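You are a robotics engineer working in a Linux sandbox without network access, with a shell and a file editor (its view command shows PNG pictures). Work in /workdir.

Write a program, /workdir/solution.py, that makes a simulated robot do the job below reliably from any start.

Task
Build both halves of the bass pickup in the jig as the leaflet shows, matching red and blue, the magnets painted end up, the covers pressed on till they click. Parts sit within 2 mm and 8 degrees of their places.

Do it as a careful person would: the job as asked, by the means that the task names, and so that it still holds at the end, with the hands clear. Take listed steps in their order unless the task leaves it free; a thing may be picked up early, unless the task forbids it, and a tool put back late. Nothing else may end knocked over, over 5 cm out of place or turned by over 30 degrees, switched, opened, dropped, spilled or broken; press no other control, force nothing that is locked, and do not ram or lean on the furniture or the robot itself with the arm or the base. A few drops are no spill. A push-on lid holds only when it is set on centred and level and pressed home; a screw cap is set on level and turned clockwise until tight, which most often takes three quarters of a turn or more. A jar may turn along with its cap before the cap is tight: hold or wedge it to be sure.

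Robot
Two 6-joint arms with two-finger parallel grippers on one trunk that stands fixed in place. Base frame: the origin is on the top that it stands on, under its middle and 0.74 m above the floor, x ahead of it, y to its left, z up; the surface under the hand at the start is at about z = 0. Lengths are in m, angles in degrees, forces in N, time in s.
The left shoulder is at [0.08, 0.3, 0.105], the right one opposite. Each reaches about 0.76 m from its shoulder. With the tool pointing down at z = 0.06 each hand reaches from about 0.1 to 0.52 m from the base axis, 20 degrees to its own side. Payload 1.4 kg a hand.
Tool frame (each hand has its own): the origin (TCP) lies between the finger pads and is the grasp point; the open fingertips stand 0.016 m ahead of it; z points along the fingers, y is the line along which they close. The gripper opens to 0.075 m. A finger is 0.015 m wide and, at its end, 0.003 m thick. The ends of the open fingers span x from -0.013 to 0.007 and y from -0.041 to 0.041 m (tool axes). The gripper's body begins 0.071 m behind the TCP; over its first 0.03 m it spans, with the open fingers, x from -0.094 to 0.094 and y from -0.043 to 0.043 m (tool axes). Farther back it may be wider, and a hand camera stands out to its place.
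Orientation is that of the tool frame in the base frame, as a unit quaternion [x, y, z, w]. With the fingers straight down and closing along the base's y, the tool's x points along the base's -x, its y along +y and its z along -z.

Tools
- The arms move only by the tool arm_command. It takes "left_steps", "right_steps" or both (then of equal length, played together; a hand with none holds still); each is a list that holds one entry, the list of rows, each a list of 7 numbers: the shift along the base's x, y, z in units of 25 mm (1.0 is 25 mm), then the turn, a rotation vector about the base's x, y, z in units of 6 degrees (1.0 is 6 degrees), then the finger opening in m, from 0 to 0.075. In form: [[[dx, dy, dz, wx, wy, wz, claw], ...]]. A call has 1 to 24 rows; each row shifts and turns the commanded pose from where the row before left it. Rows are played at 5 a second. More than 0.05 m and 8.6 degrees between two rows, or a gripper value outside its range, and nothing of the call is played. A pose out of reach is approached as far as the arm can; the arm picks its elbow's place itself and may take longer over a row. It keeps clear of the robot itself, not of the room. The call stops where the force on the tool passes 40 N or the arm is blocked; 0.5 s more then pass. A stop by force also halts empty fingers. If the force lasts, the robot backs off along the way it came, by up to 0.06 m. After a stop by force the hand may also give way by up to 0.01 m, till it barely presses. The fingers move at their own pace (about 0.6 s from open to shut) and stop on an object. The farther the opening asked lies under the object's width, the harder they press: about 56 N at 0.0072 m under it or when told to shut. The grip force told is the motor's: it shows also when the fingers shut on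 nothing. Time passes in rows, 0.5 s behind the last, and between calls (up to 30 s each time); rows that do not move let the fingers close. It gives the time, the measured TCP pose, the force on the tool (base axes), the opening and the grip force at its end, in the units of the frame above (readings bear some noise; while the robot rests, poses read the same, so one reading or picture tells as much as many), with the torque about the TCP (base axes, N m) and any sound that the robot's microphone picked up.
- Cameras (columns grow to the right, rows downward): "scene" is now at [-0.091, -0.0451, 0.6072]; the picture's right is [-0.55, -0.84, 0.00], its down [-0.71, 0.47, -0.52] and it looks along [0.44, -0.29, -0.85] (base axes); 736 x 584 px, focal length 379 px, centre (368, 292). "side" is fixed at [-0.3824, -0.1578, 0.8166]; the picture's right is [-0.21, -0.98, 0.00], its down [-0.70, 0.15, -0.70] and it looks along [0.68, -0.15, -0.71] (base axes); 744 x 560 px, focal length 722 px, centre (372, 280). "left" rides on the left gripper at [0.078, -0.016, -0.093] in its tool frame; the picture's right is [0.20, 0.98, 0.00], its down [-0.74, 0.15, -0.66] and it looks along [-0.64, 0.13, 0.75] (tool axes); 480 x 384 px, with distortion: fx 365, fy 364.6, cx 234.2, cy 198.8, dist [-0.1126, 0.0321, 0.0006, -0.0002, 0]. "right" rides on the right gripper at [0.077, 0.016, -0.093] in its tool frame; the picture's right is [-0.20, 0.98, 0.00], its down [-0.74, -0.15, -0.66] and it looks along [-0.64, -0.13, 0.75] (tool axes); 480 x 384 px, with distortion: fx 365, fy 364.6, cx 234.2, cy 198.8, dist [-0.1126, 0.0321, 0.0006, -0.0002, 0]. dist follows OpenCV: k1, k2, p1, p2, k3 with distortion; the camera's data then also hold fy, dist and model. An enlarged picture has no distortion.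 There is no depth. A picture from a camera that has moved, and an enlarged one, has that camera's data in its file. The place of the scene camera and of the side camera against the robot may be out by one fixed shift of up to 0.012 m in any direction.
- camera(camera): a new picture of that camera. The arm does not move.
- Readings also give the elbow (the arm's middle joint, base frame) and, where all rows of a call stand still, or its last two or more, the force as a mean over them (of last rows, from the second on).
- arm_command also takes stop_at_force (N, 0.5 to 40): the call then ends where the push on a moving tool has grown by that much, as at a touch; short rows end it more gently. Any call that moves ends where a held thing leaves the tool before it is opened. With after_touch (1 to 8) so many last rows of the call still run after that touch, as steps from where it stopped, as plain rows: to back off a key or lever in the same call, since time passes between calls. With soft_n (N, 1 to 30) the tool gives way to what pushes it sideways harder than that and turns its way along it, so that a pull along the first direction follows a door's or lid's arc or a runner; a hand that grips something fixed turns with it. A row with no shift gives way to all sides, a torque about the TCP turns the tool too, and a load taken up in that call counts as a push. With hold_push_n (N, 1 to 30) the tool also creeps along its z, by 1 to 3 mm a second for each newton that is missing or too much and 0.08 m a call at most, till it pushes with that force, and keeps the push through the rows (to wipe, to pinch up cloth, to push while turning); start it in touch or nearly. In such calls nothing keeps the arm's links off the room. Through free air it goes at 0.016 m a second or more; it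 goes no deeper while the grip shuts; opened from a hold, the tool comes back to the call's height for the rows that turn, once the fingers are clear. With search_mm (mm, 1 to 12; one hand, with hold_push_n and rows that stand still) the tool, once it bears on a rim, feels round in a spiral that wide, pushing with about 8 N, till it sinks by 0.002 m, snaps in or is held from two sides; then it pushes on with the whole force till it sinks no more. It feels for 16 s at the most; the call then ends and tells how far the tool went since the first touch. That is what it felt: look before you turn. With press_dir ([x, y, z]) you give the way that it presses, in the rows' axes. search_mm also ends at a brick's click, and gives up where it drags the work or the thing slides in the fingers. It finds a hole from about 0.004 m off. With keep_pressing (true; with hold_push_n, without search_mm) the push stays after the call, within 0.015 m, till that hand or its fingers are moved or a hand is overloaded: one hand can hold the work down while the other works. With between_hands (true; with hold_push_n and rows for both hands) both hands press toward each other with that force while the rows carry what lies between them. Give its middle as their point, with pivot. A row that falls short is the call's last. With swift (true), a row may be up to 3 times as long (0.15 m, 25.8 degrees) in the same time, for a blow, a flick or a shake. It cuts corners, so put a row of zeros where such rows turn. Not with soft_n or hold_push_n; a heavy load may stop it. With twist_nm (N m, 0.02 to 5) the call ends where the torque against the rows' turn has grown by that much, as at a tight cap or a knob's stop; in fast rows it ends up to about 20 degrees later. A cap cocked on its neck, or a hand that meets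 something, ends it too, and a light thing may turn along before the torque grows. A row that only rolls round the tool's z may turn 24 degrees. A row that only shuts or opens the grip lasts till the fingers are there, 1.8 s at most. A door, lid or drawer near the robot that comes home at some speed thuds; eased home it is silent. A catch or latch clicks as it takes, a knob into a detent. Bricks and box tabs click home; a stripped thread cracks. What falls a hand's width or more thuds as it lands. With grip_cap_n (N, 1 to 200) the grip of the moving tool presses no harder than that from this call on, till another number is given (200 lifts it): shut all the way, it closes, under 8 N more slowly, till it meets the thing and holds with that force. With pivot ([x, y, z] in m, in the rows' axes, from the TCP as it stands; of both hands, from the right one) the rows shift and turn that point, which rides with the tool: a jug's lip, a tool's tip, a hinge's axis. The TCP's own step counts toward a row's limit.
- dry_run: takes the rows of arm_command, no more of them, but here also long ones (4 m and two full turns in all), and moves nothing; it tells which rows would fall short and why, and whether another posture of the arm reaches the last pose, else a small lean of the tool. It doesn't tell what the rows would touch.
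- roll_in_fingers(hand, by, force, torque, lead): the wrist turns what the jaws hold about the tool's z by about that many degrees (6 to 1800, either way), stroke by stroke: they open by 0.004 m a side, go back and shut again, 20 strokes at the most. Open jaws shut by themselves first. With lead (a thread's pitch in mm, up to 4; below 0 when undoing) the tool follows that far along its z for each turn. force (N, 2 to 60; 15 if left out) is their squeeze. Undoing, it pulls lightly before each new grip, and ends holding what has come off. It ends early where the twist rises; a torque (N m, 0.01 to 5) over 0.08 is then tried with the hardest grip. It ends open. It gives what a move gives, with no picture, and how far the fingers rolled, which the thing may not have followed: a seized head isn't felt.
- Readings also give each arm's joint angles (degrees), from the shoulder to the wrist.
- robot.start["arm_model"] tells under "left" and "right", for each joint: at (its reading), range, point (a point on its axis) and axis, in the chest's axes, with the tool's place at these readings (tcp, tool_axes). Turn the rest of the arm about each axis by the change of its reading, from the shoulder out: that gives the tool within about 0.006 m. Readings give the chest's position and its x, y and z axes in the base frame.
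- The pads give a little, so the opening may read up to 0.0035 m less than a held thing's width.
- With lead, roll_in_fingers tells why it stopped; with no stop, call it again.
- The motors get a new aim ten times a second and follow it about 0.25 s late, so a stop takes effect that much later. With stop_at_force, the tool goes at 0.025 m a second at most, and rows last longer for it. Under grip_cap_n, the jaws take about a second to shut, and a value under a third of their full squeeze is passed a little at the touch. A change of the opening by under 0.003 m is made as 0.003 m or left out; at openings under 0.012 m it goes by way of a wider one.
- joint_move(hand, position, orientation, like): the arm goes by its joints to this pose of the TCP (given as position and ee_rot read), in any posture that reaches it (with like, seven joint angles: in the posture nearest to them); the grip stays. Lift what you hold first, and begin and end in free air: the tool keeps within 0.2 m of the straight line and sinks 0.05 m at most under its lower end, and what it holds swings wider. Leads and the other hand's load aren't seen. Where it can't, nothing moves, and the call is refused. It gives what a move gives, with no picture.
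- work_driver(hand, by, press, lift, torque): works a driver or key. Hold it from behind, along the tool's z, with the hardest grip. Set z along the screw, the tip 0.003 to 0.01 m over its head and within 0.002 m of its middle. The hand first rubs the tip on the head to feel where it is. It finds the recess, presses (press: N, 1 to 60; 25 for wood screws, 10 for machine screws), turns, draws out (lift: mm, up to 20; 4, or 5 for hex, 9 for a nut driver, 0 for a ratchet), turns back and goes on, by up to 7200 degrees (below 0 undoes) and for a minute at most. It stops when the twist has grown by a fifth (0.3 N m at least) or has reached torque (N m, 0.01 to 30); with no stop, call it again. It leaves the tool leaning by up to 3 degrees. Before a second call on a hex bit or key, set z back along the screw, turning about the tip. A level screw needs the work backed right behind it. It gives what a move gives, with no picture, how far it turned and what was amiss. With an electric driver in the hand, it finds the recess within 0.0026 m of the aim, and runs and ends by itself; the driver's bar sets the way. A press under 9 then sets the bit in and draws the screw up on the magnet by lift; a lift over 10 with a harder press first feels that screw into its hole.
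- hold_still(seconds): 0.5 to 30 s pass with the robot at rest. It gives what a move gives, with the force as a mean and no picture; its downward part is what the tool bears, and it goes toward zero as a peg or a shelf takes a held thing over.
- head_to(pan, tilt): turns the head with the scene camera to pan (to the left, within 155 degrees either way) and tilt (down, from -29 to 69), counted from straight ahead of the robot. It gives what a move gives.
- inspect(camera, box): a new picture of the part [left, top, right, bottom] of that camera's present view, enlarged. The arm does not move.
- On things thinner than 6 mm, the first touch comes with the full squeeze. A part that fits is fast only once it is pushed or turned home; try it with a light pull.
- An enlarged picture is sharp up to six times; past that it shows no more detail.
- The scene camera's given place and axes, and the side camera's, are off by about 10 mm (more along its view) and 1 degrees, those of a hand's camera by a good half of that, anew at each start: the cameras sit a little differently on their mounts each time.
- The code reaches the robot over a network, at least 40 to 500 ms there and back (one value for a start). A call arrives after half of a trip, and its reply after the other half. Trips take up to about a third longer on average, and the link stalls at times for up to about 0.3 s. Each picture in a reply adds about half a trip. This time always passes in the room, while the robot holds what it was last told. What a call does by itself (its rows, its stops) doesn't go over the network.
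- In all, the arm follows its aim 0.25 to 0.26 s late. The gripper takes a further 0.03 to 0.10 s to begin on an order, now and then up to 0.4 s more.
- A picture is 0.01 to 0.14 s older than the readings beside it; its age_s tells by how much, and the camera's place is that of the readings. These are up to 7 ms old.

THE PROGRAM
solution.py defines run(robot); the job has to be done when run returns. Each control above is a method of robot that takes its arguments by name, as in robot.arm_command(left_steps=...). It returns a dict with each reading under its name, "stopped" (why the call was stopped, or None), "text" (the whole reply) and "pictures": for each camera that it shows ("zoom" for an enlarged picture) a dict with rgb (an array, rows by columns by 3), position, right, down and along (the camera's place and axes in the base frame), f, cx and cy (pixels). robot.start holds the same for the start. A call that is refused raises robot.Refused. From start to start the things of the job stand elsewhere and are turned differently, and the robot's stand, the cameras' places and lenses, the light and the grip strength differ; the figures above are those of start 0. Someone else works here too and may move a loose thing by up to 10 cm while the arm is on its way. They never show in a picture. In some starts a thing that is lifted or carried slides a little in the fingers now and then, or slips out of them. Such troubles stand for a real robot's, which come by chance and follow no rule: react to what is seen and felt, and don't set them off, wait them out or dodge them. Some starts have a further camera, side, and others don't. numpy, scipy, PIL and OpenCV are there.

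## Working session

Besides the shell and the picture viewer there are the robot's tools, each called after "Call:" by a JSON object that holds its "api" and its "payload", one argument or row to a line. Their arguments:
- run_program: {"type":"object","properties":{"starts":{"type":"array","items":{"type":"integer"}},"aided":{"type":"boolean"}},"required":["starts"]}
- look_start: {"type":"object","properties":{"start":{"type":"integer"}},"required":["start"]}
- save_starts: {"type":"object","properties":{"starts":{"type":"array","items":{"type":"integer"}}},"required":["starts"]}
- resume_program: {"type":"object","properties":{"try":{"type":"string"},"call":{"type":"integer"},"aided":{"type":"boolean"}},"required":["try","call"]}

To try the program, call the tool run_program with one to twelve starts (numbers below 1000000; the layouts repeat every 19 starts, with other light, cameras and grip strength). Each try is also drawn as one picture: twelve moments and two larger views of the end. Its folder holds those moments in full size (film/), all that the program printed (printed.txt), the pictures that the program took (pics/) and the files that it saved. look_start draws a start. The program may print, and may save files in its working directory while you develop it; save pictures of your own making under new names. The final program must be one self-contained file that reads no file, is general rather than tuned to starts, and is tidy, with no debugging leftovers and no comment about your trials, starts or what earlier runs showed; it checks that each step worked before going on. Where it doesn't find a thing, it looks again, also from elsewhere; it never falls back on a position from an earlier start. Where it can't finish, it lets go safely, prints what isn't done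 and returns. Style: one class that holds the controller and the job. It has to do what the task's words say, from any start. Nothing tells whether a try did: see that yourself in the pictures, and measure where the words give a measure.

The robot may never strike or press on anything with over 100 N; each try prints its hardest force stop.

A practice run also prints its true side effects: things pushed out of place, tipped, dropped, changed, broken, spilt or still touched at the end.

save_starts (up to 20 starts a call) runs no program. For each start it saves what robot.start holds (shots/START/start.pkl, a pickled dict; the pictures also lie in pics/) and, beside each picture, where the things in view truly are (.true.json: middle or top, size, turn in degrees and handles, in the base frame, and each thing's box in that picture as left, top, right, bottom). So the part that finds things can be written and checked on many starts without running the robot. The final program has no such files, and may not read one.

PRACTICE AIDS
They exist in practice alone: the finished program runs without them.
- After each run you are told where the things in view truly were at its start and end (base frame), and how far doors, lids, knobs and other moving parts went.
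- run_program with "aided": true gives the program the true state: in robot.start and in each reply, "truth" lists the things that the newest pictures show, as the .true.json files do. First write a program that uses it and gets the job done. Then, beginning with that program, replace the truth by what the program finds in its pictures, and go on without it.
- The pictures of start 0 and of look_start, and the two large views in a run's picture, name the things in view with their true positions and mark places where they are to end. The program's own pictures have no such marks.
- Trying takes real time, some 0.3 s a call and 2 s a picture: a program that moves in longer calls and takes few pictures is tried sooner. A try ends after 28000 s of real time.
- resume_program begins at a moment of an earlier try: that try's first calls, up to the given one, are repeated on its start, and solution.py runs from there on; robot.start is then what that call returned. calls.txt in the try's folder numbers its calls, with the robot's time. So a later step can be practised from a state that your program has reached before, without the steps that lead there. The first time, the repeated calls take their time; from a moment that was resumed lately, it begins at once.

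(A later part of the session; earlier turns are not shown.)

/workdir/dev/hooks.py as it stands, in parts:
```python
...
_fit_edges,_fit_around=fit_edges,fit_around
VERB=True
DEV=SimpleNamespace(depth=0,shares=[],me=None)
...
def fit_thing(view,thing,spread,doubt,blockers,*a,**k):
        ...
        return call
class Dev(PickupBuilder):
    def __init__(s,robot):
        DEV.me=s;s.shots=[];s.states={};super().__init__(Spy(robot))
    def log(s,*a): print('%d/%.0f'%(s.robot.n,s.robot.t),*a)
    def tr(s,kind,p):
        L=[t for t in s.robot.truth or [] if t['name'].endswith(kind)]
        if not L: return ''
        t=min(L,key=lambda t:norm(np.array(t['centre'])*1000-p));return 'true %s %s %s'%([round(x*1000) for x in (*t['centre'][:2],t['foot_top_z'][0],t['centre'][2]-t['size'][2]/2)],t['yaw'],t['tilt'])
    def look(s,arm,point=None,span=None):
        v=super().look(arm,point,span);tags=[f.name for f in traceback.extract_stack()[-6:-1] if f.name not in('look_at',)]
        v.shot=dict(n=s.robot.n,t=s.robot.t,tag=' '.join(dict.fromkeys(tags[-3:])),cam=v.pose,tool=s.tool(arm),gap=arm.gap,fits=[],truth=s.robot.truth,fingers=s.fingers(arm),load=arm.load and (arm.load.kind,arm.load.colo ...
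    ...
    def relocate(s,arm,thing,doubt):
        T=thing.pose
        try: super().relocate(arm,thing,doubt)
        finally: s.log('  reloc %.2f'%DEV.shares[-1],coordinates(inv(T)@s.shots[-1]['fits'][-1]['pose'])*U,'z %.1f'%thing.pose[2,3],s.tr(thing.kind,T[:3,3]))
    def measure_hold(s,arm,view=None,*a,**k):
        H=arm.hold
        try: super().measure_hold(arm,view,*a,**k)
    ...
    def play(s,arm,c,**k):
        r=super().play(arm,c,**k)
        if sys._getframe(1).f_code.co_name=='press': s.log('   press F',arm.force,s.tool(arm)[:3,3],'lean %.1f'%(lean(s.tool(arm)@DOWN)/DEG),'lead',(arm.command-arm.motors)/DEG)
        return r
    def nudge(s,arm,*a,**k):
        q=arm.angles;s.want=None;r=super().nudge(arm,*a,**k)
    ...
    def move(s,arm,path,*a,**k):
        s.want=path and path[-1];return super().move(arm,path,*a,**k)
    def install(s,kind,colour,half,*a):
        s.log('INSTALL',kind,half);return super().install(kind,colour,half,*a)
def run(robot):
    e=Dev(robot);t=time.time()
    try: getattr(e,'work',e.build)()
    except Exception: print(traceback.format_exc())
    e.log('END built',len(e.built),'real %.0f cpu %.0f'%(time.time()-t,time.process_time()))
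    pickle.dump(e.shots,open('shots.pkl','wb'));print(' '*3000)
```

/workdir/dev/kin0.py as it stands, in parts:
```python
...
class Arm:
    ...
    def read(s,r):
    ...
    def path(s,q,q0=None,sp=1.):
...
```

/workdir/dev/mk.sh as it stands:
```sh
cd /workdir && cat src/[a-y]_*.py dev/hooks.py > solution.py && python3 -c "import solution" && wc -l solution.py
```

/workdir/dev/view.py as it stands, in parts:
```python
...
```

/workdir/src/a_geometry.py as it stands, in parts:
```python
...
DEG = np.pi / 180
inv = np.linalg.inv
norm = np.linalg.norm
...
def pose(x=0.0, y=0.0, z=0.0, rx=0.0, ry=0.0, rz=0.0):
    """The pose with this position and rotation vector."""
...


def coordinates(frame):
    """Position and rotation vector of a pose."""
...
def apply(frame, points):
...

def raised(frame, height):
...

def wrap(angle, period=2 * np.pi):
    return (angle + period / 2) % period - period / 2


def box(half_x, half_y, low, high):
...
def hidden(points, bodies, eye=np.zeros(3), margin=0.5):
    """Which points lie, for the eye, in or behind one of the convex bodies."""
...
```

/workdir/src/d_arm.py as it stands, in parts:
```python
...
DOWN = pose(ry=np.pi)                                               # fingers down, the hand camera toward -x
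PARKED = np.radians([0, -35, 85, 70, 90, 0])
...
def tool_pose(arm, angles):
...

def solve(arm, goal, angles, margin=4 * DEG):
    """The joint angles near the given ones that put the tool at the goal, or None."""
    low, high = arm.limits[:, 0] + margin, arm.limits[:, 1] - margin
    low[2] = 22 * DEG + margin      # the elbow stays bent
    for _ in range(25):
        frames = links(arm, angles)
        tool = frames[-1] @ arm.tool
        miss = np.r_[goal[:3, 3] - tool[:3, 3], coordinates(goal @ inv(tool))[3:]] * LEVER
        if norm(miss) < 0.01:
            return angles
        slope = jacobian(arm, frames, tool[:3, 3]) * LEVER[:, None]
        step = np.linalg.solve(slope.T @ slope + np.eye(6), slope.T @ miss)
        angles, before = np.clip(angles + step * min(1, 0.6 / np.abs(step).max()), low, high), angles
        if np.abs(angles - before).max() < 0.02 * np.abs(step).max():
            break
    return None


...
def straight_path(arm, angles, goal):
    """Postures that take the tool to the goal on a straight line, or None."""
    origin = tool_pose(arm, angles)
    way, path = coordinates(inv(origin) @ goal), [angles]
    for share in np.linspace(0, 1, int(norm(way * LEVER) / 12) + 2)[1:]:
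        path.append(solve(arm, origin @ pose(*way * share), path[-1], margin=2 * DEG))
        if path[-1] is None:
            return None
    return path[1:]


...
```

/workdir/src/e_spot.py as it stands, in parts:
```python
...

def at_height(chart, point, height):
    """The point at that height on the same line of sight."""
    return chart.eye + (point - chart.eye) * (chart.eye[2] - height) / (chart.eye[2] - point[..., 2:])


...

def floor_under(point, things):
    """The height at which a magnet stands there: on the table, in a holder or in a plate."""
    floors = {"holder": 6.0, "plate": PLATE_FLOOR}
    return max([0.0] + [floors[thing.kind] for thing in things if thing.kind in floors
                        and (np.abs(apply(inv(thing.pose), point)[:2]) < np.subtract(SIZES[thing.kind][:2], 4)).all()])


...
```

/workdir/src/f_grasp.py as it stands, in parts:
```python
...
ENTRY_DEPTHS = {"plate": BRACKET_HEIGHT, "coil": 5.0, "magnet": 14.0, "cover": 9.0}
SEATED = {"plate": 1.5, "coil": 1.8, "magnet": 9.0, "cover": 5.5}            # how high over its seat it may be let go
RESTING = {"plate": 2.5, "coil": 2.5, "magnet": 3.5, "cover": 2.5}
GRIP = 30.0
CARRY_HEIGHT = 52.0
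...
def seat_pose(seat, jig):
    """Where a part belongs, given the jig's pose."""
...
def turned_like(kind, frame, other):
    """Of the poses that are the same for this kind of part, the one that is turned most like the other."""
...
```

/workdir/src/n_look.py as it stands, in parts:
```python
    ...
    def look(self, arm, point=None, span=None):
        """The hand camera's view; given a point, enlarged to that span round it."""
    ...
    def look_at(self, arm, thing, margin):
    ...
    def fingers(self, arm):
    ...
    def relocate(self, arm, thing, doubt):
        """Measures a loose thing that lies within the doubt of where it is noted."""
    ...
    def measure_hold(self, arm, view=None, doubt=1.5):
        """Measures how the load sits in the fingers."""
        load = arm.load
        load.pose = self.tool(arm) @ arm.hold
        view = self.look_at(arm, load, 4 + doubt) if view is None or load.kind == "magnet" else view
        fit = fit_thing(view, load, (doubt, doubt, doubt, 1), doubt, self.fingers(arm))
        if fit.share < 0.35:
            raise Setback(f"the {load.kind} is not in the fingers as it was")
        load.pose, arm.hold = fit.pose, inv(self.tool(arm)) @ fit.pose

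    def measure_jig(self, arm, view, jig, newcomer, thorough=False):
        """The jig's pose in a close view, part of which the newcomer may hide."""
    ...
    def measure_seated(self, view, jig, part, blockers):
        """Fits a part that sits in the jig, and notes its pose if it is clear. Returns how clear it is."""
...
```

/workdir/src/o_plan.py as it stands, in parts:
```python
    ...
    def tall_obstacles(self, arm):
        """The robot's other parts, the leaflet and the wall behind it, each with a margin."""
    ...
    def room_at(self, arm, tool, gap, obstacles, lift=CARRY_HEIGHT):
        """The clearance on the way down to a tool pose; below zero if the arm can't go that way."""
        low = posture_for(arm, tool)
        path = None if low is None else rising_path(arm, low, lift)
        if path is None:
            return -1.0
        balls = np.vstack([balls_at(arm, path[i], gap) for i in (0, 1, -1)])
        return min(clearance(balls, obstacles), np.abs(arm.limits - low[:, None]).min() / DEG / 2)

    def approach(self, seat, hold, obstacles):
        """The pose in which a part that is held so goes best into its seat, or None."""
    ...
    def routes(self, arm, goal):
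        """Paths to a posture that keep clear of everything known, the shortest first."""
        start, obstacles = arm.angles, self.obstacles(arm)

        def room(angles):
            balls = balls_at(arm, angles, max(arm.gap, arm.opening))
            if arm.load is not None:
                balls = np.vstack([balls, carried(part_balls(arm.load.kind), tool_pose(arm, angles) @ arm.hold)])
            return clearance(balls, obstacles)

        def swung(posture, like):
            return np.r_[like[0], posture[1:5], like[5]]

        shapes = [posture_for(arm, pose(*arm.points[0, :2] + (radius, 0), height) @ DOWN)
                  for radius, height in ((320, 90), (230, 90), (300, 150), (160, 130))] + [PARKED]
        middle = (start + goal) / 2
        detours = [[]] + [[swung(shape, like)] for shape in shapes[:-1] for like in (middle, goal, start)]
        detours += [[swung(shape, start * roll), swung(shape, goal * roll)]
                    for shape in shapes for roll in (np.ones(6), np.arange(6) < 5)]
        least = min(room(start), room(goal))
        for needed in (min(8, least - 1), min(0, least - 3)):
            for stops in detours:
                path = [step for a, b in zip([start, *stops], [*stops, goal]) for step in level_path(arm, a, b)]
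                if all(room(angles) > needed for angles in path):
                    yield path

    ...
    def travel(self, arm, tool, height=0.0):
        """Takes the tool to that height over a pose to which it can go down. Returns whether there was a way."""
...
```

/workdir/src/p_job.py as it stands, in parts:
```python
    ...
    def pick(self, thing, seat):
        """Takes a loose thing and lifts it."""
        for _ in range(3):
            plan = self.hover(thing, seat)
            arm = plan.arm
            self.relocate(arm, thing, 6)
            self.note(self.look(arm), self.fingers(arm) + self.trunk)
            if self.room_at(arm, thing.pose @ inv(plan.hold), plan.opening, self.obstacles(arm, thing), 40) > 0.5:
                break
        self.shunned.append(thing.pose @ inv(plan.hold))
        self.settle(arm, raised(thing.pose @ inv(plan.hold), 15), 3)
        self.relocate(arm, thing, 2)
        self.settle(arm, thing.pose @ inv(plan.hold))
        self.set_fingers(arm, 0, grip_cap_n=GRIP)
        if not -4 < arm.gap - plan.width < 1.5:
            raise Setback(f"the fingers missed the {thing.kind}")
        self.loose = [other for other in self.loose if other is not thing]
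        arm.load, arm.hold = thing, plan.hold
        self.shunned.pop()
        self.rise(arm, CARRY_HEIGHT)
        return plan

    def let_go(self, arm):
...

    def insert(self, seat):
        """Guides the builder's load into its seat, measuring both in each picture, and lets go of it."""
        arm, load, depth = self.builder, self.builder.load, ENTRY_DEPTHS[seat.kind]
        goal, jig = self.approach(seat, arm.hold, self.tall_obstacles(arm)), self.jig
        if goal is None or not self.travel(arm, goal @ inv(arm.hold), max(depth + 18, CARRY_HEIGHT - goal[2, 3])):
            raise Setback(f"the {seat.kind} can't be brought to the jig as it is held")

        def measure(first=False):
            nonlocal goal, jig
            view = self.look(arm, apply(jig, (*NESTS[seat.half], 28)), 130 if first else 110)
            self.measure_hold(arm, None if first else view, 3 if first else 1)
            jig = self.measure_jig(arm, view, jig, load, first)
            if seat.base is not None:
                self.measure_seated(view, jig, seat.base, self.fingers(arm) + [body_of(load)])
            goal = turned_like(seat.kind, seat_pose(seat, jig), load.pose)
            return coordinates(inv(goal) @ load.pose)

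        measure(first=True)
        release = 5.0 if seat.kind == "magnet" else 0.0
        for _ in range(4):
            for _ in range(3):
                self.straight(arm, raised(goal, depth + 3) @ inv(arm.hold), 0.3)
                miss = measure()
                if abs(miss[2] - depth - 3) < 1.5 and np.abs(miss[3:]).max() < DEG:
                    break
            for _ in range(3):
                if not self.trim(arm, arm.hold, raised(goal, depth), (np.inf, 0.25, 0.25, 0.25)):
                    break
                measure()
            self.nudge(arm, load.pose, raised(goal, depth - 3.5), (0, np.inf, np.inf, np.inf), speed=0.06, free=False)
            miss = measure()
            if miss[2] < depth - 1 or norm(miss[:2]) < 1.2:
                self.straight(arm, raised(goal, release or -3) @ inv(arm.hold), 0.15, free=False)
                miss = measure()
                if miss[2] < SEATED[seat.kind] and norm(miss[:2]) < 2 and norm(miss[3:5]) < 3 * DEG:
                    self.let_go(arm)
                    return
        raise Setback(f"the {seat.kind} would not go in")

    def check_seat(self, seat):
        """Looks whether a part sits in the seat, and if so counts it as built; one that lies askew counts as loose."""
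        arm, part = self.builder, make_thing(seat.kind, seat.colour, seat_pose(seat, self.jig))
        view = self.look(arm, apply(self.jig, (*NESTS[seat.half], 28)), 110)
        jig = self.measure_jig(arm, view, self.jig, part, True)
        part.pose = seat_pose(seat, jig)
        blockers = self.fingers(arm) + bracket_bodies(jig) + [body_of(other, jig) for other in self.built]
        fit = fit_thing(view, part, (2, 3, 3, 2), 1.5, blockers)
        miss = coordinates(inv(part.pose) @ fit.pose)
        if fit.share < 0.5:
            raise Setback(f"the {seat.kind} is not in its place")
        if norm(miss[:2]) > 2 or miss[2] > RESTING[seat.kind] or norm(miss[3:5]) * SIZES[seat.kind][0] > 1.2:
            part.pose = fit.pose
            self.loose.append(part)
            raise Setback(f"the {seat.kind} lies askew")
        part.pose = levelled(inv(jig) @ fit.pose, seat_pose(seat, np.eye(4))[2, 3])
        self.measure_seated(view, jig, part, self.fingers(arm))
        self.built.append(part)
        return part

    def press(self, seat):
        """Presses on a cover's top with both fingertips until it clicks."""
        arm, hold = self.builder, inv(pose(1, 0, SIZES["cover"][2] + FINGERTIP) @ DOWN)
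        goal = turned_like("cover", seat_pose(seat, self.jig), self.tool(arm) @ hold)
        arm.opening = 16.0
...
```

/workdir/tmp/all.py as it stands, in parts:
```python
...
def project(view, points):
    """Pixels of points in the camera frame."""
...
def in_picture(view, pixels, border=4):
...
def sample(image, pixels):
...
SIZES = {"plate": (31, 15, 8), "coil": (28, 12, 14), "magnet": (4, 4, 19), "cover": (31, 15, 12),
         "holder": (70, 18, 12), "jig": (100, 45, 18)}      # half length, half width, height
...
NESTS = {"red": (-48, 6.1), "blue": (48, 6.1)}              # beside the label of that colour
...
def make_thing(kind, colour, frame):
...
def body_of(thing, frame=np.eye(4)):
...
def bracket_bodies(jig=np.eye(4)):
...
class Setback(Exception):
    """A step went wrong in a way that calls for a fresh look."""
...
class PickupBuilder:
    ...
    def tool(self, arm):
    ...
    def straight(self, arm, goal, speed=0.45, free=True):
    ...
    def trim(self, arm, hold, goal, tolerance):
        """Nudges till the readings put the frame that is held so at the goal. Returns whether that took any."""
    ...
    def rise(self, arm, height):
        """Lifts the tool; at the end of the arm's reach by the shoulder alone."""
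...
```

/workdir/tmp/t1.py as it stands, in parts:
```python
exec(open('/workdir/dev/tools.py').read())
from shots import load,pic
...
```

```bash
cd /workdir && cat > tmp/e.py <<'E'
import sys;sys.path.insert(0,'/workdir/dev');from ed import *
import re
fn('src/e_spot.py','at_height','')
s=open('/workdir/src/e_spot.py').read().replace('at_height(chart,','at_height(chart.eye,');open('/workdir/src/e_spot.py','w').write(s)
sub('src/a_geometry.py','def wrap(','''def at_height(eye, point, height):
    """The point at that height on the same line of sight."""
    return eye + (point - eye) * (eye[2] - height) / (eye[2] - point[..., 2:])


def wrap(''')
sub('src/e_spot.py','def floor_under(','''def hole_is_empty(view, mouth, blockers):
    """Whether a coil's hole shows dark where a magnet's painted top would be seen; None if that is hidden."""
    eye = view.pose[:3, 3]
    spot = at_height(eye, apply(mouth, (0, 0, 2.5)), mouth[2, 3])
    points = np.vstack([spot + box(0.8, 0.8, 0, 0)[::2], apply(mouth, box(2, 9, 0, 0)[::2])])
    pixels = project(view, apply(inv(view.pose), points))
    colours, seen = np.log(sample(view.rgb, pixels[None])[0] + 6), in_picture(view, pixels) & ~hidden(points, blockers, eye)
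    if seen[:4].all() and seen[4:].any():
        return bool(norm(colours[:4].mean(axis=0) - colours[4:][seen[4:]], axis=1).min() > 1.3)
    return None


def floor_under(''')
sub('src/d_arm.py','''    low, high = arm.limits[:, 0] + margin, arm.limits[:, 1] - margin
''','''    low, high = arm.limits.T + arm.offset + [[margin], [-margin]]
''')
s=open('/workdir/src/d_arm.py').read().replace('margin=4 * DEG','margin=5 * DEG').replace('margin=2 * DEG','margin=3 * DEG').replace('22 * DEG + margin','20 * DEG + margin');open('/workdir/src/d_arm.py','w').write(s)
sub('src/o_plan.py','np.abs(arm.limits - low[:, None])','np.abs(arm.limits.T + arm.offset - low)',
'''                  for radius, height in ((320, 90), (230, 90), (300, 150), (160, 130))] + [PARKED]
''','''                  for radius, height in ((320, 90), (230, 90), (300, 150), (160, 130))]
        shapes = [shape for shape in shapes if shape is not None] + [PARKED]
''',"pose(*arm.points[0, :2] + (radius, 0), height) @ DOWN","pose(*arm.points[0, :2] + (radius, 0), height, ry=(90 - height) / 250) @ DOWN")
sub('src/n_look.py','''        view = self.look_at(arm, load, 4 + doubt) if view is None or load.kind == "magnet" else view
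        fit = fit_thing(view, load, (doubt, doubt, doubt, 1), doubt, self.fingers(arm))
''','''        view = view or self.look_at(arm, load, 4 + doubt)
        fit = fit_thing(view, load, (doubt, doubt, 1.5, 1), doubt, self.fingers(arm))
''','''        load.pose, arm.hold = fit.pose''','''        if load.kind == "magnet":       # too small for its size to tell its distance
            sight = fit.pose[:3, 3] - view.pose[:3, 3]
            fit.pose[:3, 3] += sight * (norm(load.pose[:3, 3] - view.pose[:3, 3]) / norm(sight) - 1)
        load.pose, arm.hold = fit.pose''')
fn('src/p_job.py','insert','''
    def insert(self, seat):
        """Guides the builder's load into its seat, measuring both in the same pictures, and lets go of it."""
        arm, load, depth = self.builder, self.builder.load, ENTRY_DEPTHS[seat.kind]
        goal, jig = self.approach(seat, arm.hold, self.tall_obstacles(arm)), self.jig
        if goal is None or not self.travel(arm, goal @ inv(arm.hold), max(depth + 22, CARRY_HEIGHT - goal[2, 3])):
            raise Setback(f"the {seat.kind} can't be brought to the jig as it is held")

        def miss():
            load.pose = self.tool(arm) @ arm.hold
            return coordinates(inv(goal) @ load.pose)

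        def measure(thorough=False):
            nonlocal goal, jig
            view = self.look(arm, apply(jig, (*NESTS[seat.half], 28)), 130 if thorough else 110)
            if thorough or seat.kind != "magnet":
                self.measure_hold(arm, None if thorough else view, 3 if thorough else 1)
            miss()
            jig = self.measure_jig(arm, view, jig, load, thorough)
            if seat.base is not None:
                self.measure_seated(view, jig, seat.base, self.fingers(arm) + [body_of(load)])
            goal = turned_like(seat.kind, seat_pose(seat, jig), load.pose)
            return miss()

        for _ in range(5):
            measure(thorough=True)
            for _ in range(3):
                self.straight(arm, raised(goal, depth + 3.5) @ inv(arm.hold), 0.3)
                if abs(miss()[2] - depth - 3.5) < 2 and np.abs(miss()[3:]).max() < 1.2 * DEG:
                    break
            for _ in range(2):
                measure()
                if not self.trim(arm, arm.hold, raised(goal, depth), (np.inf, 0.35, 0.35, 0.35)):
                    break
            self.nudge(arm, self.tool(arm) @ arm.hold, raised(goal, depth - 3.5), (0, np.inf, np.inf, np.inf),
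                       speed=0.06, free=False)
            if miss()[2] < depth - 1 or norm(miss()[:2]) < 1.2:
                self.straight(arm, raised(goal, 3 if seat.kind == "magnet" else -3) @ inv(arm.hold), 0.15, free=False)
            left = measure()
            if left[2] < SEATED[seat.kind] and norm(left[:2]) < 2.5 and norm(left[3:5]) < 4 * DEG:
                self.let_go(arm)
                return
            if seat.kind == "magnet":       # it stands on the coil, which tells its distance from the camera
                load.pose[:3, 3] = at_height((self.tool(arm) @ arm.mount)[:3, 3], load.pose[:3, 3], goal[2, 3] + depth)
                arm.hold = inv(self.tool(arm)) @ load.pose
            self.rise(arm, depth + 8 - miss()[2])
        raise Setback(f"the {seat.kind} would not go in")
''')
sub('src/f_grasp.py','"magnet": 9.0, "cover": 5.5','"magnet": 7.5, "cover": 5.5','RESTING = {"plate": 2.5, "coil": 2.5, "magnet": 3.5, "cover": 2.5}\n','')
sub('src/p_job.py','''        arm.load, arm.hold = thing, plan.hold
''','''        miss = coordinates(inv(self.tool(arm)) @ thing.pose @ inv(plan.hold))
        arm.load, arm.hold = thing, pose(*miss * (1, 0, 1, 0, 1, 0)) @ plan.hold      # the pads centre and square it
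''')
fn('src/p_job.py','check_seat','''
    def check_seat(self, seat):
        """Looks whether a part sits in the seat, and if so counts it as built; one that lies askew counts as loose."""
        arm, part = self.builder, make_thing(seat.kind, seat.colour, seat_pose(seat, self.jig))
        view = self.look(arm, apply(self.jig, (*NESTS[seat.half], 28)), 110)
        jig = self.measure_jig(arm, view, self.jig, part, True)
        part.pose = seat_pose(seat, jig)
        if seat.kind == "magnet":
            if hole_is_empty(view, raised(part.pose, SIZES["coil"][2]), self.fingers(arm)) is not False:
                raise Setback("the magnet is not in its place")
        else:
            blockers = self.fingers(arm) + bracket_bodies(jig) + [body_of(other, jig) for other in self.built]
            fit = fit_thing(view, part, (2, 3, 3, 2), 1.5, blockers)
            miss = coordinates(inv(part.pose) @ fit.pose)
            if fit.share < 0.5:
                raise Setback(f"the {seat.kind} is not in its place")
            if norm(miss[:2]) > 2 or miss[2] > 2.5 or norm(miss[3:5]) > 2.3 * DEG:
                self.loose.append(make_thing(seat.kind, seat.colour, fit.pose))
                raise Setback(f"the {seat.kind} lies askew")
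        part.pose = inv(jig) @ part.pose
        self.measure_seated(view, jig, part, self.fingers(arm))
        self.built.append(part)
        return part
''')
sub('dev/hooks.py','VERB=True','VERB=False',
"""        s.want=path and path[-1];return super().move(arm,path,*a,**k)
""","""        s.want=path and path[-1];m=dict(n=s.robot.n,by=[f.name for f in traceback.extract_stack()[-7:-1]],arm=arm.name,q0=arm.angles,c0=arm.command,path=path,lag={k:v.copy() for k,v in arm.lag.items()},offset=arm.offset,plays=[]);s.moves.append(m)
        try: return super().move(arm,path,*a,**k)
        finally:
            m['q1']=arm.angles
            if path:
                m['err']=e=s.tool(arm)[:3,3]-tool_pose(arm,path[-1])[:3,3]
                if norm(e)>7: s.log('    off',e,m['by'][-1])
""","        r=super().play(arm,c,**k)\n","        r=super().play(arm,c,**k);s.moves and s.moves[-1]['plays'].append((c,arm.motors))\n",
"s.shots=[];","s.shots=[];s.moves=[];","pickle.dump(e.shots,","pickle.dump(e.moves,open('moves.pkl','wb'));pickle.dump(e.shots,",
"t=min(L,key=lambda t:norm(np.array(t['centre'])*1000-p))","t=min(L,key=lambda t:norm(np.array(t['centre'])*1000-p-s.shift))",
"        try: super().relocate(arm,thing,doubt)\n","""        try:
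            super().relocate(arm,thing,doubt)
            if thing.kind=='coil' and s.robot.truth: s.shift=min((np.array(t['centre'])*1000-thing.pose[:3,3] for t in s.robot.truth),key=norm)*[1,1,0]
""","class Dev(PickupBuilder):\n","class Dev(PickupBuilder):\n    shift=0\n")
E
python3 tmp/e.py && sh dev/mk.sh
```

```text
1517 solution.py
```

Call:
{"api": "run_program", "payload": {
  "starts": [78,79,82,83,85,90],
  "aided": true
}}

```text
start 78: the program ran to its end; ended at 671 s after 491 calls; force stops 0; side effects: pu red3 is still touched; picture: runs/016_start78/film.png
truly, at the start (base frame, m): base plate middle [0.236, -0.354, 0.004], turned 60.0 degrees; red coil middle [0.41, -0.23, 0.007], turned -46.0 degrees; red magnet middle [0.105, -0.032, 0.009], turned -127.0 degrees; red magnet middle [0.191, 0.045, 0.009], turned -122.0 degrees; red magnet middle [0.221, -0.13, 0.009], turned -176.0 degrees; red magnet middle [0.335, -0.098, 0.009], turned 123.0 degrees; base plate middle [0.363, -0.434, 0.004], turned 86.0 degrees; blue coil middle [0.523, -0.532, 0.007], turned -123.0 degrees; blue magnet middle [0.397, -0.271, 0.009], turned -13.0 degrees; blue magnet middle [0.421, -0.363, 0.015], turned -22.0 degrees; blue magnet middle [0.547, -0.423, 0.009], turned 99.0 degrees; blue magnet middle [0.597, -0.485, 0.009], turned -87.0 degrees; pickup cover middle [0.171, -0.069, 0.006], turned -3.0 degrees; pickup cover middle [0.483, -0.286, 0.006], turned 32.0 degrees; pickup leaflet middle [0.477, -0.042, 0.133], turned -45.0 degrees; magnet holder middle [0.436, -0.369, 0.006], turned -22.0 degrees
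truly, at the end (base frame, m): base plate middle [0.253, -0.202, 0.022], turned -45.0 degrees; red coil middle [0.253, -0.201, 0.028], turned -45.0 degrees; red magnet middle [0.105, -0.032, 0.009], turned -127.0 degrees; red magnet middle [0.191, 0.045, 0.009], turned -122.0 degrees; red magnet middle [0.241, -0.189, 0.03], turned 138.0 degrees; red magnet middle [0.238, -0.186, 0.055], turned 33.0 degrees; base plate middle [0.321, -0.27, 0.022], turned 135.0 degrees; blue coil middle [0.32, -0.27, 0.028], turned 135.0 degrees; blue magnet middle [0.397, -0.271, 0.009], turned -13.0 degrees; blue magnet middle [0.421, -0.363, 0.015], turned -22.0 degrees; blue magnet middle [0.547, -0.423, 0.009], turned 99.0 degrees; blue magnet middle [0.597, -0.485, 0.009], turned -87.0 degrees; pickup cover middle [0.171, -0.069, 0.006], turned -3.0 degrees; pickup cover middle [0.438, -0.221, 0.006], turned 40.0 degrees; magnet holder middle [0.104, -0.115, 0.006], turned -45.0 degrees; pickup leaflet middle [0.477, -0.042, 0.133], turned -45.0 degrees

start 79: the program ran to its end; ended at 796 s after 740 calls; force stops 0; side effects: none; picture: runs/016_start79/film.png
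truly, at the start (base frame, m): base plate middle [0.396, -0.047, 0.004], turned 120.0 degrees; red coil middle [0.151, -0.162, 0.007], turned -30.0 degrees; red magnet middle [0.283, 0.073, 0.009], turned -166.0 degrees; red magnet middle [0.154, -0.04, 0.015], turned -42.0 degrees; red magnet middle [0.231, -0.031, 0.009], turned -52.0 degrees; red magnet middle [0.321, -0.025, 0.009], turned -50.0 degrees; base plate middle [0.616, -0.362, 0.004], turned 106.0 degrees; blue coil middle [0.51, -0.195, 0.007], turned 25.0 degrees; blue magnet middle [0.447, -0.129, 0.009], turned 136.0 degrees; blue magnet middle [0.463, -0.243, 0.009], turned -10.0 degrees; blue magnet middle [0.415, -0.419, 0.009], turned 86.0 degrees; blue magnet middle [0.485, -0.287, 0.009], turned 149.0 degrees; pickup cover middle [0.249, -0.219, 0.006], turned 82.0 degrees; pickup cover middle [0.296, -0.295, 0.006], turned -22.0 degrees; magnet holder middle [0.479, -0.349, 0.006], turned -45.0 degrees; pickup leaflet middle [0.629, -0.033, 0.133], turned -53.0 degrees
truly, at the end (base frame, m): base plate middle [0.324, -0.132, 0.022], turned 135.0 degrees; red coil middle [0.151, -0.162, 0.007], turned -30.0 degrees; red magnet middle [0.283, 0.073, 0.009], turned -166.0 degrees; red magnet middle [0.154, -0.04, 0.015], turned -42.0 degrees; red magnet middle [0.231, -0.031, 0.009], turned -52.0 degrees; red magnet middle [0.321, -0.025, 0.009], turned -50.0 degrees; base plate middle [0.392, -0.199, 0.022], turned -45.0 degrees; blue coil middle [0.51, -0.195, 0.007], turned 25.0 degrees; blue magnet middle [0.447, -0.129, 0.009], turned 136.0 degrees; blue magnet middle [0.463, -0.243, 0.009], turned -10.0 degrees; blue magnet middle [0.415, -0.419, 0.009], turned 86.0 degrees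; blue magnet middle [0.485, -0.287, 0.009], turned 149.0 degrees; pickup cover middle [0.249, -0.219, 0.006], turned 82.0 degrees; pickup cover middle [0.296, -0.295, 0.006], turned -22.0 degrees; magnet holder middle [0.166, -0.052, 0.006], turned -42.0 degrees; pickup leaflet middle [0.629, -0.033, 0.133], turned -53.0 degrees

start 82: the simulator could not run this start; take another

start 83: the program ran to its end; ended at 802 s after 652 calls; force stops 0; side effects: pu blue1 is still touched; picture: runs/016_start83/film.png
truly, at the start (base frame, m): base plate middle [0.235, 0.176, 0.004], turned -132.0 degrees; red coil middle [0.379, -0.005, 0.007], turned 15.0 degrees; red magnet middle [0.094, 0.094, 0.009], turned -2.0 degrees; red magnet middle [0.146, -0.028, 0.015], turned -32.0 degrees; red magnet middle [0.175, -0.046, 0.015], turned -32.0 degrees; red magnet middle [0.417, -0.061, 0.009], turned -169.0 degrees; base plate middle [0.478, -0.095, 0.004], turned -19.0 degrees; blue coil middle [0.248, -0.26, 0.007], turned -140.0 degrees; blue magnet middle [0.384, -0.273, 0.009], turned 31.0 degrees; blue magnet middle [0.434, -0.354, 0.015], turned -57.0 degrees; blue magnet middle [0.627, -0.335, 0.009], turned 15.0 degrees; blue magnet middle [0.61, -0.402, 0.009], turned -133.0 degrees; pickup cover middle [0.22, -0.189, 0.006], turned -122.0 degrees; pickup cover middle [0.562, -0.19, 0.006], turned 169.0 degrees; magnet holder middle [0.443, -0.368, 0.006], turned -57.0 degrees; pickup leaflet middle [0.559, 0.079, 0.133], turned -49.0 degrees
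truly, at the end (base frame, m): base plate middle [0.392, -0.199, 0.022], turned 135.0 degrees; red coil middle [0.324, -0.131, 0.028], turned -45.0 degrees; red magnet middle [0.336, -0.143, 0.03], turned -47.0 degrees; red magnet middle [0.328, -0.135, 0.03], turned -76.0 degrees; red magnet middle [0.32, -0.127, 0.03], turned -90.0 degrees; red magnet middle [0.312, -0.118, 0.03], turned -30.0 degrees; base plate middle [0.324, -0.131, 0.022], turned -45.0 degrees; blue coil middle [0.392, -0.198, 0.028], turned 135.0 degrees; blue magnet middle [0.38, -0.186, 0.03], turned 179.0 degrees; blue magnet middle [0.38, -0.183, 0.057], turned 0.0 degrees; blue magnet middle [0.627, -0.335, 0.009], turned 15.0 degrees; blue magnet middle [0.61, -0.402, 0.009], turned -133.0 degrees; pickup cover middle [0.22, -0.189, 0.006], turned -122.0 degrees; pickup cover middle [0.562, -0.19, 0.006], turned 169.0 degrees; magnet holder middle [0.443, -0.368, 0.006], turned -57.0 degrees; magnet holder middle [0.16, -0.037, 0.006], turned -32.0 degrees

start 85: the program ran to its end; ended at 279 s after 204 calls; force stops 0; side effects: none; picture: runs/016_start85/film.png
truly, at the start (base frame, m): base plate middle [0.343, 0.091, 0.004], turned 150.0 degrees; red coil middle [0.474, 0.229, 0.007], turned 39.0 degrees; red magnet middle [0.499, 0.319, 0.009], turned -69.0 degrees; red magnet middle [0.566, 0.345, 0.009], turned 80.0 degrees; red magnet middle [0.429, 0.373, 0.015], turned -136.0 degrees; base plate middle [0.236, 0.059, 0.004], turned -127.0 degrees; blue coil middle [0.437, 0.138, 0.007], turned -160.0 degrees; blue magnet middle [0.23, 0.239, 0.009], turned -154.0 degrees; blue magnet middle [0.239, 0.053, 0.012], turned 98.0 degrees; blue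 magnet middle [0.108, 0.188, 0.015], turned -119.0 degrees; blue magnet middle [0.05, 0.085, 0.009], turned 170.0 degrees; pickup cover middle [0.293, 0.486, 0.006], turned -147.0 degrees; pickup cover middle [0.263, -0.013, 0.006], turned -175.0 degrees; magnet holder middle [0.441, 0.385, 0.006], turned -136.0 degrees; pickup leaflet middle [0.554, 0.03, 0.133], turned -132.0 degrees; magnet holder middle [0.116, 0.203, 0.006], turned -119.0 degrees
truly, at the end (base frame, m): base plate middle [0.343, 0.091, 0.004], turned 150.0 degrees; red coil middle [0.474, 0.229, 0.007], turned 39.0 degrees; red magnet middle [0.499, 0.319, 0.009], turned -69.0 degrees; red magnet middle [0.566, 0.345, 0.009], turned 80.0 degrees; red magnet middle [0.429, 0.373, 0.015], turned -136.0 degrees; base plate middle [0.236, 0.059, 0.004], turned -127.0 degrees; blue coil middle [0.437, 0.138, 0.007], turned -160.0 degrees; blue magnet middle [0.23, 0.239, 0.009], turned -154.0 degrees; blue magnet middle [0.239, 0.053, 0.012], turned 98.0 degrees; blue magnet middle [0.108, 0.188, 0.015], turned -119.0 degrees; blue magnet middle [0.05, 0.085, 0.009], turned 170.0 degrees; pickup cover middle [0.293, 0.486, 0.006], turned -147.0 degrees; pickup cover middle [0.263, -0.013, 0.006], turned -175.0 degrees; pickup leaflet middle [0.554, 0.03, 0.133], turned -132.0 degrees; magnet holder middle [0.116, 0.203, 0.006], turned -119.0 degrees; magnet holder middle [0.441, 0.385, 0.006], turned -136.0 degrees

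start 90: the program ran to its end; ended at 714 s after 483 calls; force stops 0; side effects: pu base red is still touched; picture: runs/016_start90/film.png
truly, at the start (base frame, m): base plate middle [0.071, 0.087, 0.004], turned 125.0 degrees; red coil middle [0.068, -0.157, 0.007], turned 140.0 degrees; red magnet middle [0.132, -0.05, 0.009], turned -40.0 degrees; red magnet middle [0.211, -0.05, 0.009], turned -115.0 degrees; red magnet middle [0.109, -0.098, 0.015], turned -51.0 degrees; red magnet middle [0.161, -0.011, 0.009], turned 11.0 degrees; base plate middle [0.182, -0.223, 0.004], turned 121.0 degrees; blue coil middle [0.4, -0.318, 0.007], turned 48.0 degrees; blue magnet middle [0.339, -0.085, 0.009], turned -123.0 degrees; blue magnet middle [0.295, -0.398, 0.015], turned -66.0 degrees; blue magnet middle [0.451, -0.289, 0.009], turned 76.0 degrees; pickup cover middle [0.264, 0.05, 0.006], turned -151.0 degrees; pickup cover middle [0.394, -0.128, 0.006], turned -120.0 degrees; magnet holder middle [0.302, -0.413, 0.006], turned -66.0 degrees; pickup leaflet middle [0.531, 0.012, 0.133], turned -48.0 degrees; magnet holder middle [0.099, -0.085, 0.006], turned -51.0 degrees
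truly, at the end (base frame, m): base plate middle [0.254, -0.13, 0.034], turned -45.0 degrees; red coil middle [0.068, -0.157, 0.007], turned 140.0 degrees; red magnet middle [0.132, -0.05, 0.009], turned -40.0 degrees; red magnet middle [0.211, -0.05, 0.009], turned -115.0 degrees; red magnet middle [0.109, -0.098, 0.015], turned -51.0 degrees; red magnet middle [0.161, -0.011, 0.009], turned 11.0 degrees; base plate middle [0.254, -0.132, 0.022], turned -45.0 degrees; blue coil middle [0.4, -0.318, 0.007], turned 48.0 degrees; blue magnet middle [0.339, -0.085, 0.009], turned -123.0 degrees; blue magnet middle [0.295, -0.398, 0.015], turned -66.0 degrees; blue magnet middle [0.451, -0.289, 0.009], turned 76.0 degrees; pickup cover middle [0.264, 0.05, 0.006], turned -151.0 degrees; pickup cover middle [0.394, -0.128, 0.006], turned -120.0 degrees; magnet holder middle [0.099, -0.085, 0.006], turned -51.0 degrees; magnet holder middle [0.302, -0.413, 0.006], turned -66.0 degrees; pickup leaflet middle [0.531, 0.012, 0.133], turned -48.0 degrees
```

```bash
cd /workdir; cat > dev/lg.sh <<'E'
# usage: lg.sh run_start [from to] ; without range: only events
f=/workdir/runs/$(echo $1 | sed 's/_/_start/')/printed.txt
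if [ -z "$2" ]; then grep -E 'Setback|Error|Failure|END|TEXT|not done|Not done' $f | cut -c1-${W:-130} | uniq -c | sed 's/^ *//'
else awk -F/ -v a=$2 -v b=$3 '/^[0-9]+\//{n=$1} n>=a && n<=b && $0!~/^ *$/' $f | sed 's/  */ /g;s/\[ /[/g' | cut -c1-${W:-150}; fi
E
for s in 78 79 83 85 90; do echo == $s; sh dev/lg.sh 016_$s; grep CHECK runs/016_start$s/printed.txt | sed 's/  */ /g'| cut -c1-130; done; ls runs/016_start82
```

```text
== 78
1 174/248 TEXT stopped in row 7 (right hand): the held thing left the tool; the commanded pose is now the measured one
1 Setback: the right arm stopped: stopped in row 7 (right hand): the held thing left the tool; the commanded pose is now the measure
2 Setback: the jig is not to be made out
2 Setback: the magnet would not go in
1     raise Failure("too many setbacks")
1 <run_path>.Failure: too many setbacks
1 491/671 END built 4 real 1043 cpu 90
49/74 CHECK 0.93 0.95 [-0.8 0.2 0.6 -0.3 -0.1 -0.1] [-0.5 0.2 0. 0. 0. -0.1] true [253, -202, 18, 18] -45.0 0
77/113 CHECK 0.93 0.89 [-0.7 0.3 0.5 -0.1 -0.5 -0. ] [-0.4 0.3 -0. 0. 0. -0. ] true [321, -270, 18, 18] 135.0 0
140/190 CHECK 1.00 1.00 [ 0.2 -0.2 -0.2 0.3 0.1 0.2] [ 0.1 -0.3 0. 0. 0. 0.2] true [253, -202, 21, 21] -45.0 0
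223/318 CHECK 0.99 0.99 [-0.4 -0.6 -0.1 0.1 -0. -0.1] [-0.4 -0.6 -0. 0. 0. -0.1] true [320, -270, 21, 21] 135.0 0
247/356 CHECK 0.90 0.49 [ 0.3 -0.4 -0.6 -0.4 -0.1 0. ] None true [240, -191, 21, 20] 138.0 0
== 79
1 Setback: the plate lies askew
1 Setback: the plate is not where it was
2 Setback: there is no way to take the plate
1     raise Failure("too many setbacks")
1 <run_path>.Failure: too many setbacks
1 740/795 END built 1 real 1298 cpu 188
56/79 CHECK 0.83 0.79 [-0.2 0.2 0.4 0.3 -0.5 -0.3] [ 0.1 0.1 -0. 0. 0. -0.3] true [324, -132, 18, 18] 135.0 0
126/186 CHECK 0.90 0.90 [ 1.2 -0.4 -0.4 -0.9 3. -0.2] None true [392, -199, 18, 18] -45.0 0
== 83
1 Setback: the coil is not where it was
2 Setback: the jig is not to be made out
2 Setback: the magnet would not go in
1     raise Failure("too many setbacks")
1 <run_path>.Failure: too many setbacks
1 652/802 END built 8 real 1296 cpu 109
57/71 CHECK 0.85 0.82 [-0.5 0.2 -0.2 0.3 -0.6 -0.1] [-0.4 0.2 0. 0. 0. -0.2] true [324, -131, 18, 18] -45.0 0
91/118 CHECK 0.88 0.88 [ 0.9 0.1 -0.7 0.2 -0.1 -0.1] [ 0.3 0.2 0. 0. 0. -0.1] true [392, -199, 18, 18] 135.0 0
119/157 CHECK 1.00 1.00 [ 0.2 0.2 -0.8 0.2 -0.2 0.2] [-0.4 0.3 -0. 0. 0. 0.2] true [324, -131, 21, 21] -45.0 0
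206/267 CHECK 1.00 1.00 [-0.1 -0.6 -0.8 -0.1 -0.6 0.1] [-0.7 -0.5 0. 0. 0. 0. ] true [391, -199, 21, 21] 135.0 0
243/317 CHECK 0.77 0.82 [ 0.5 -0.6 -0.6 0.8 0.9 -0. ] [ 0. 0. 0. -0. -0. -0.] true [313, -119, 21, 20] -30.0 0
271/354 CHECK 0.76 0.08 [-0.1 0.5 -1.6 -0.5 1.4 -0. ] [-0. -0. 0. -0. -0. -0.] true [320, -126, 21, 20] -86.0 0
299/390 CHECK 0.74 0.84 [ 0.2 0.4 -0.8 -0.8 -1.2 0. ] [ 0. 0. 0. -0. 0. 0.] true [328, -135, 21, 20] -76.0 0
328/429 CHECK 0.67 0.70 [-1. 0.6 1. 1.1 0.7 0. ] [ 0. -0. 0. -0. 0. -0.] true [336, -143, 21, 20] -47.0 0
358/470 CHECK 0.83 0.54 [ 0.1 0.1 0.4 1.2 0.2 -0. ] None true [380, -189, 21, 20] 178.0 0
== 85
4 Setback: the plate is not where it was
1     raise Failure("too many setbacks")
1 <run_path>.Failure: too many setbacks
1 204/278 END built 0 real 428 cpu 53
== 90
1 Setback: the plate lies askew
3 Setback: the plate would not go in
1     raise Failure("too many setbacks")
1 <run_path>.Failure: too many setbacks
1 483/714 END built 0 real 1161 cpu 64
59/91 CHECK 0.78 0.78 [-1.7 0.4 1.6 2. -4.2 0.7] None true [253, -132, 18, 18] -45.0 0ls: cannot access 'runs/016_start82': No such file or directory
```

```bash
cd /workdir && sh dev/lg.sh 016_85 0 80; python3 dev/view.py 1 3 016_79:126 016_90:59 016_78:247 016_83:358 016_90:59r 016_79:126r
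```

```text
0/0 SEARCH
1/4 off [-3.7 4.7 -5.2] park
2/9 off [-4.1 -6.7 -2.6] park
20/10 found _hol(139,224,0|1.7) _hol(461,408,0|1.6) _cov(288,9,0|1.5) _cov(313,507,0|1.6) rcoi(497,253,0|1.8) bcoi(461,162,0|1.7) _pla(367,114,0|1.8) 
24/33 cal left 0.31 [0. 0. 0. 0. 0. 0.] [347.6 234.7 0. 0. 0. -134.5] [83.6 -13.4 -97.4]
28/40 cal left 0.33 [0. 0. 0. 0. 0. 0.] [347.6 234.7 0. 0. 0. -134.5] [83.3 -13.4 -97.4]
32/46 cal left 0.32 [0. 0. 0. 0. 0. 0.] [347.6 234.7 0. 0. 0. -134.5] [83.4 -13.3 -97.7]
36/51 cal left 0.35 [0. 0. 0. 0. 0. 0.] [347.6 234.7 0. 0. 0. -134.5] [83.3 -13.2 -97.7]
40/56 cal left 0.32 [0. 0. 0. 0. 0. 0.] [347.6 234.7 0. 0. 0. -134.5] [83.4 -13.2 -97.6]
40/56 INSTALL plate red
44/61 cal left 0.32 [0. 0. 0. 0. 0. 0.] [347.6 234.7 0. 0. 0. -134.5] [83.3 -13.3 -97.6]
48/68 cal left 0.34 [0. 0. 0. 0. 0. 0.] [347.6 234.7 0. 0. 0. -134.5] [83.3 -13.3 -97.6]
52/74 cal left 0.32 [0. 0. 0. 0. 0. 0.] [347.6 234.7 0. 0. 0. -134.5] [83.4 -13.3 -97.7]
56/80 cal left 0.34 [0. 0. 0. 0. 0. 0.] [347.6 234.7 0. 0. 0. -134.5] [83.5 -13.1 -97.6]
60/84 cal left 0.31 [0. 0. 0. 0. 0. 0.] [347.6 234.7 0. 0. 0. -134.5] [83.4 -13.2 -97.6]
62/89 hover plate [366.9 113.6 0. ] left direct tilt 0 open 52 cost 0 q [31. 30. 79. 71. 90. 2.]
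63/89 reloc 0.20 [7. 10.5 0.2 0. 0.1 2.5] z 0.0 true [343, 91, 0, 0] 150.0 0
Setback: the plate is not where it was
68/96 SEARCHTraceback (most recent call last):
  File "/workdir/dev/view.py", line 9, in <module>
    r,ns=a.split(':');S=load(r)
                        ~~~~^^^
  File "/workdir/dev/shots.py", line 5, in load
    assert len(F)==len(S),(len(F),len(S))
           ^^^^^^^^^^^^^^
AssertionError: (245, 230)
```

View /workdir/tmp/a.png

```text
The path /workdir/tmp/a.png does not exist. Please provide a valid path.
```

```bash
cd /workdir && ls runs/016_start79/pics | head -50 | tr '\n' ' '; python3 - <<'E'
import glob,json
F=sorted(glob.glob('/workdir/runs/016_start79/pics/*.png'),key=lambda f:int(f.split('/')[-1].split('_')[0]))
import collections
print(collections.Counter(round(json.load(open(f[:-4]+'.json'))['position'][2],1) for f in F))
print(open(F[30][:-4]+'.json').read())
E
```

```text
000_left.json 000_left.png 000_right.json 000_right.png 000_scene.json 000_scene.png 000_side.json 000_side.png 005_scene.json 005_scene.png 006_zoom.json 006_zoom.png 007_zoom.json 007_zoom.png 008_zoom.json 008_zoom.png 009_zoom.json 009_zoom.png 010_zoom.json 010_zoom.png 011_zoom.json 011_zoom.png 012_zoom.json 012_zoom.png 013_zoom.json 013_zoom.png 014_zoom.json 014_zoom.png 015_zoom.json 015_zoom.png 016_zoom.json 016_zoom.png 017_zoom.json 017_zoom.png 018_zoom.json 018_zoom.png 019_zoom.json 019_zoom.png 020_zoom.json 020_zoom.png 021_zoom.json 021_zoom.png 025_right.json 025_right.png 026_right.json 026_right.png 030_right.json 030_right.png 036_zoom.json 036_zoom.png Counter({0.2: 213, 0.6: 171, 0.1: 19, 0.3: 16})
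{"position": [0.2893, -0.0665, 0.1344], "right": [0.8309, 0.5506, -0.081], "down": [0.4628, -0.6028, 0.65], "along": [0.309, -0.5776, -0.7556], "f": 554.6, "cx": 241.7, "cy": 236.9, "age_s": 0.018}
```

```bash
cd /workdir && python3 - <<'E'
import glob,json,pickle
d='/workdir/runs/016_start79'
F=[f for f in sorted(glob.glob(d+'/pics/*.png'),key=lambda f:int(f.split('/')[-1].split('_')[0])) if json.load(open(f[:-4]+'.json'))['position'][2]<.5]
a=[int(f.split('/')[-1].split('_')[0]) for f in F];b=[s['n'] for s in pickle.load(open(d+'/shots.pkl','rb'))]
print(a[:14],a[-5:],b[:12],b[-5:],sorted(set(a)-set(b))[:20]); print([f[-14:] for f in F if int(f.split('/')[-1].split('_')[0]) not in b][:20])
E
tail -2 runs/016_start79/calls.txt; head -8 runs/016_start79/calls.txt
```

```text
[0, 0, 0, 25, 26, 30, 36, 37, 39, 54, 55, 57, 59, 63] [777, 778, 781, 782, 785] [23, 24, 27, 31, 32, 34, 45, 46, 48, 50, 53, 56] [732, 733, 736, 737, 740] [0, 25, 26, 30, 36, 37, 39, 54, 55, 57, 71, 72, 76, 81, 84, 99, 104, 118, 119, 121]
['s/000_left.png', '/000_right.png', 's/000_side.png', '/025_right.png', '/026_right.png', '/030_right.png', 's/036_zoom.png', '/037_right.png', 's/039_zoom.png', 's/054_zoom.png', 's/055_zoom.png', 's/057_zoom.png', 's/071_zoom.png', '/072_right.png', 's/076_zoom.png', 's/081_zoom.png', 's/084_zoom.png', 's/099_zoom.png', 's/104_zoom.png', 's/118_zoom.png']
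739 795.4 s arm_command
740 795.6 s camera
1 4.2 s arm_command
2 8.5 s arm_command
3 9.7 s head_to
4 9.8 s camera
5 10.0 s inspect
6 10.2 s inspect
7 10.5 s inspect
8 10.7 s inspect
```

```bash
cd /workdir && cat > dev/shots.py <<'E'
import glob,pickle,json,cv2,os,numpy as np
def load(r):
    d='/workdir/runs/'+r.replace('_','_start');S=pickle.load(open(d+'/shots.pkl','rb'))
    P=lambda f:np.array(json.load(open(f[:-4]+'.json'))['position'])
    side=[P(f) for f in glob.glob(d+'/pics/*_side.png')]
    F=[f for f in sorted(glob.glob(d+'/pics/*.png'),key=lambda f:int(f.split('/')[-1].split('_')[0])) if '/000_' not in f and P(f)[2]<.5 and not any(abs(P(f)-p).max()<.002 for p in side)]
    assert len(F)==len(S),(len(F),len(S))
    for s,f in zip(S,F): s['file']=f
    return {s['n']:s for s in S}
def pic(s):
    p=json.load(open(s['file'][:-4]+'.json'));p['rgb']=cv2.imread(s['file'])[:,:,::-1].copy();return p
E
python3 dev/view.py 1 3 016_79:126 016_90:59 016_78:247 016_83:358 016_90:59r 016_85:24
```

```text
(no output)
```

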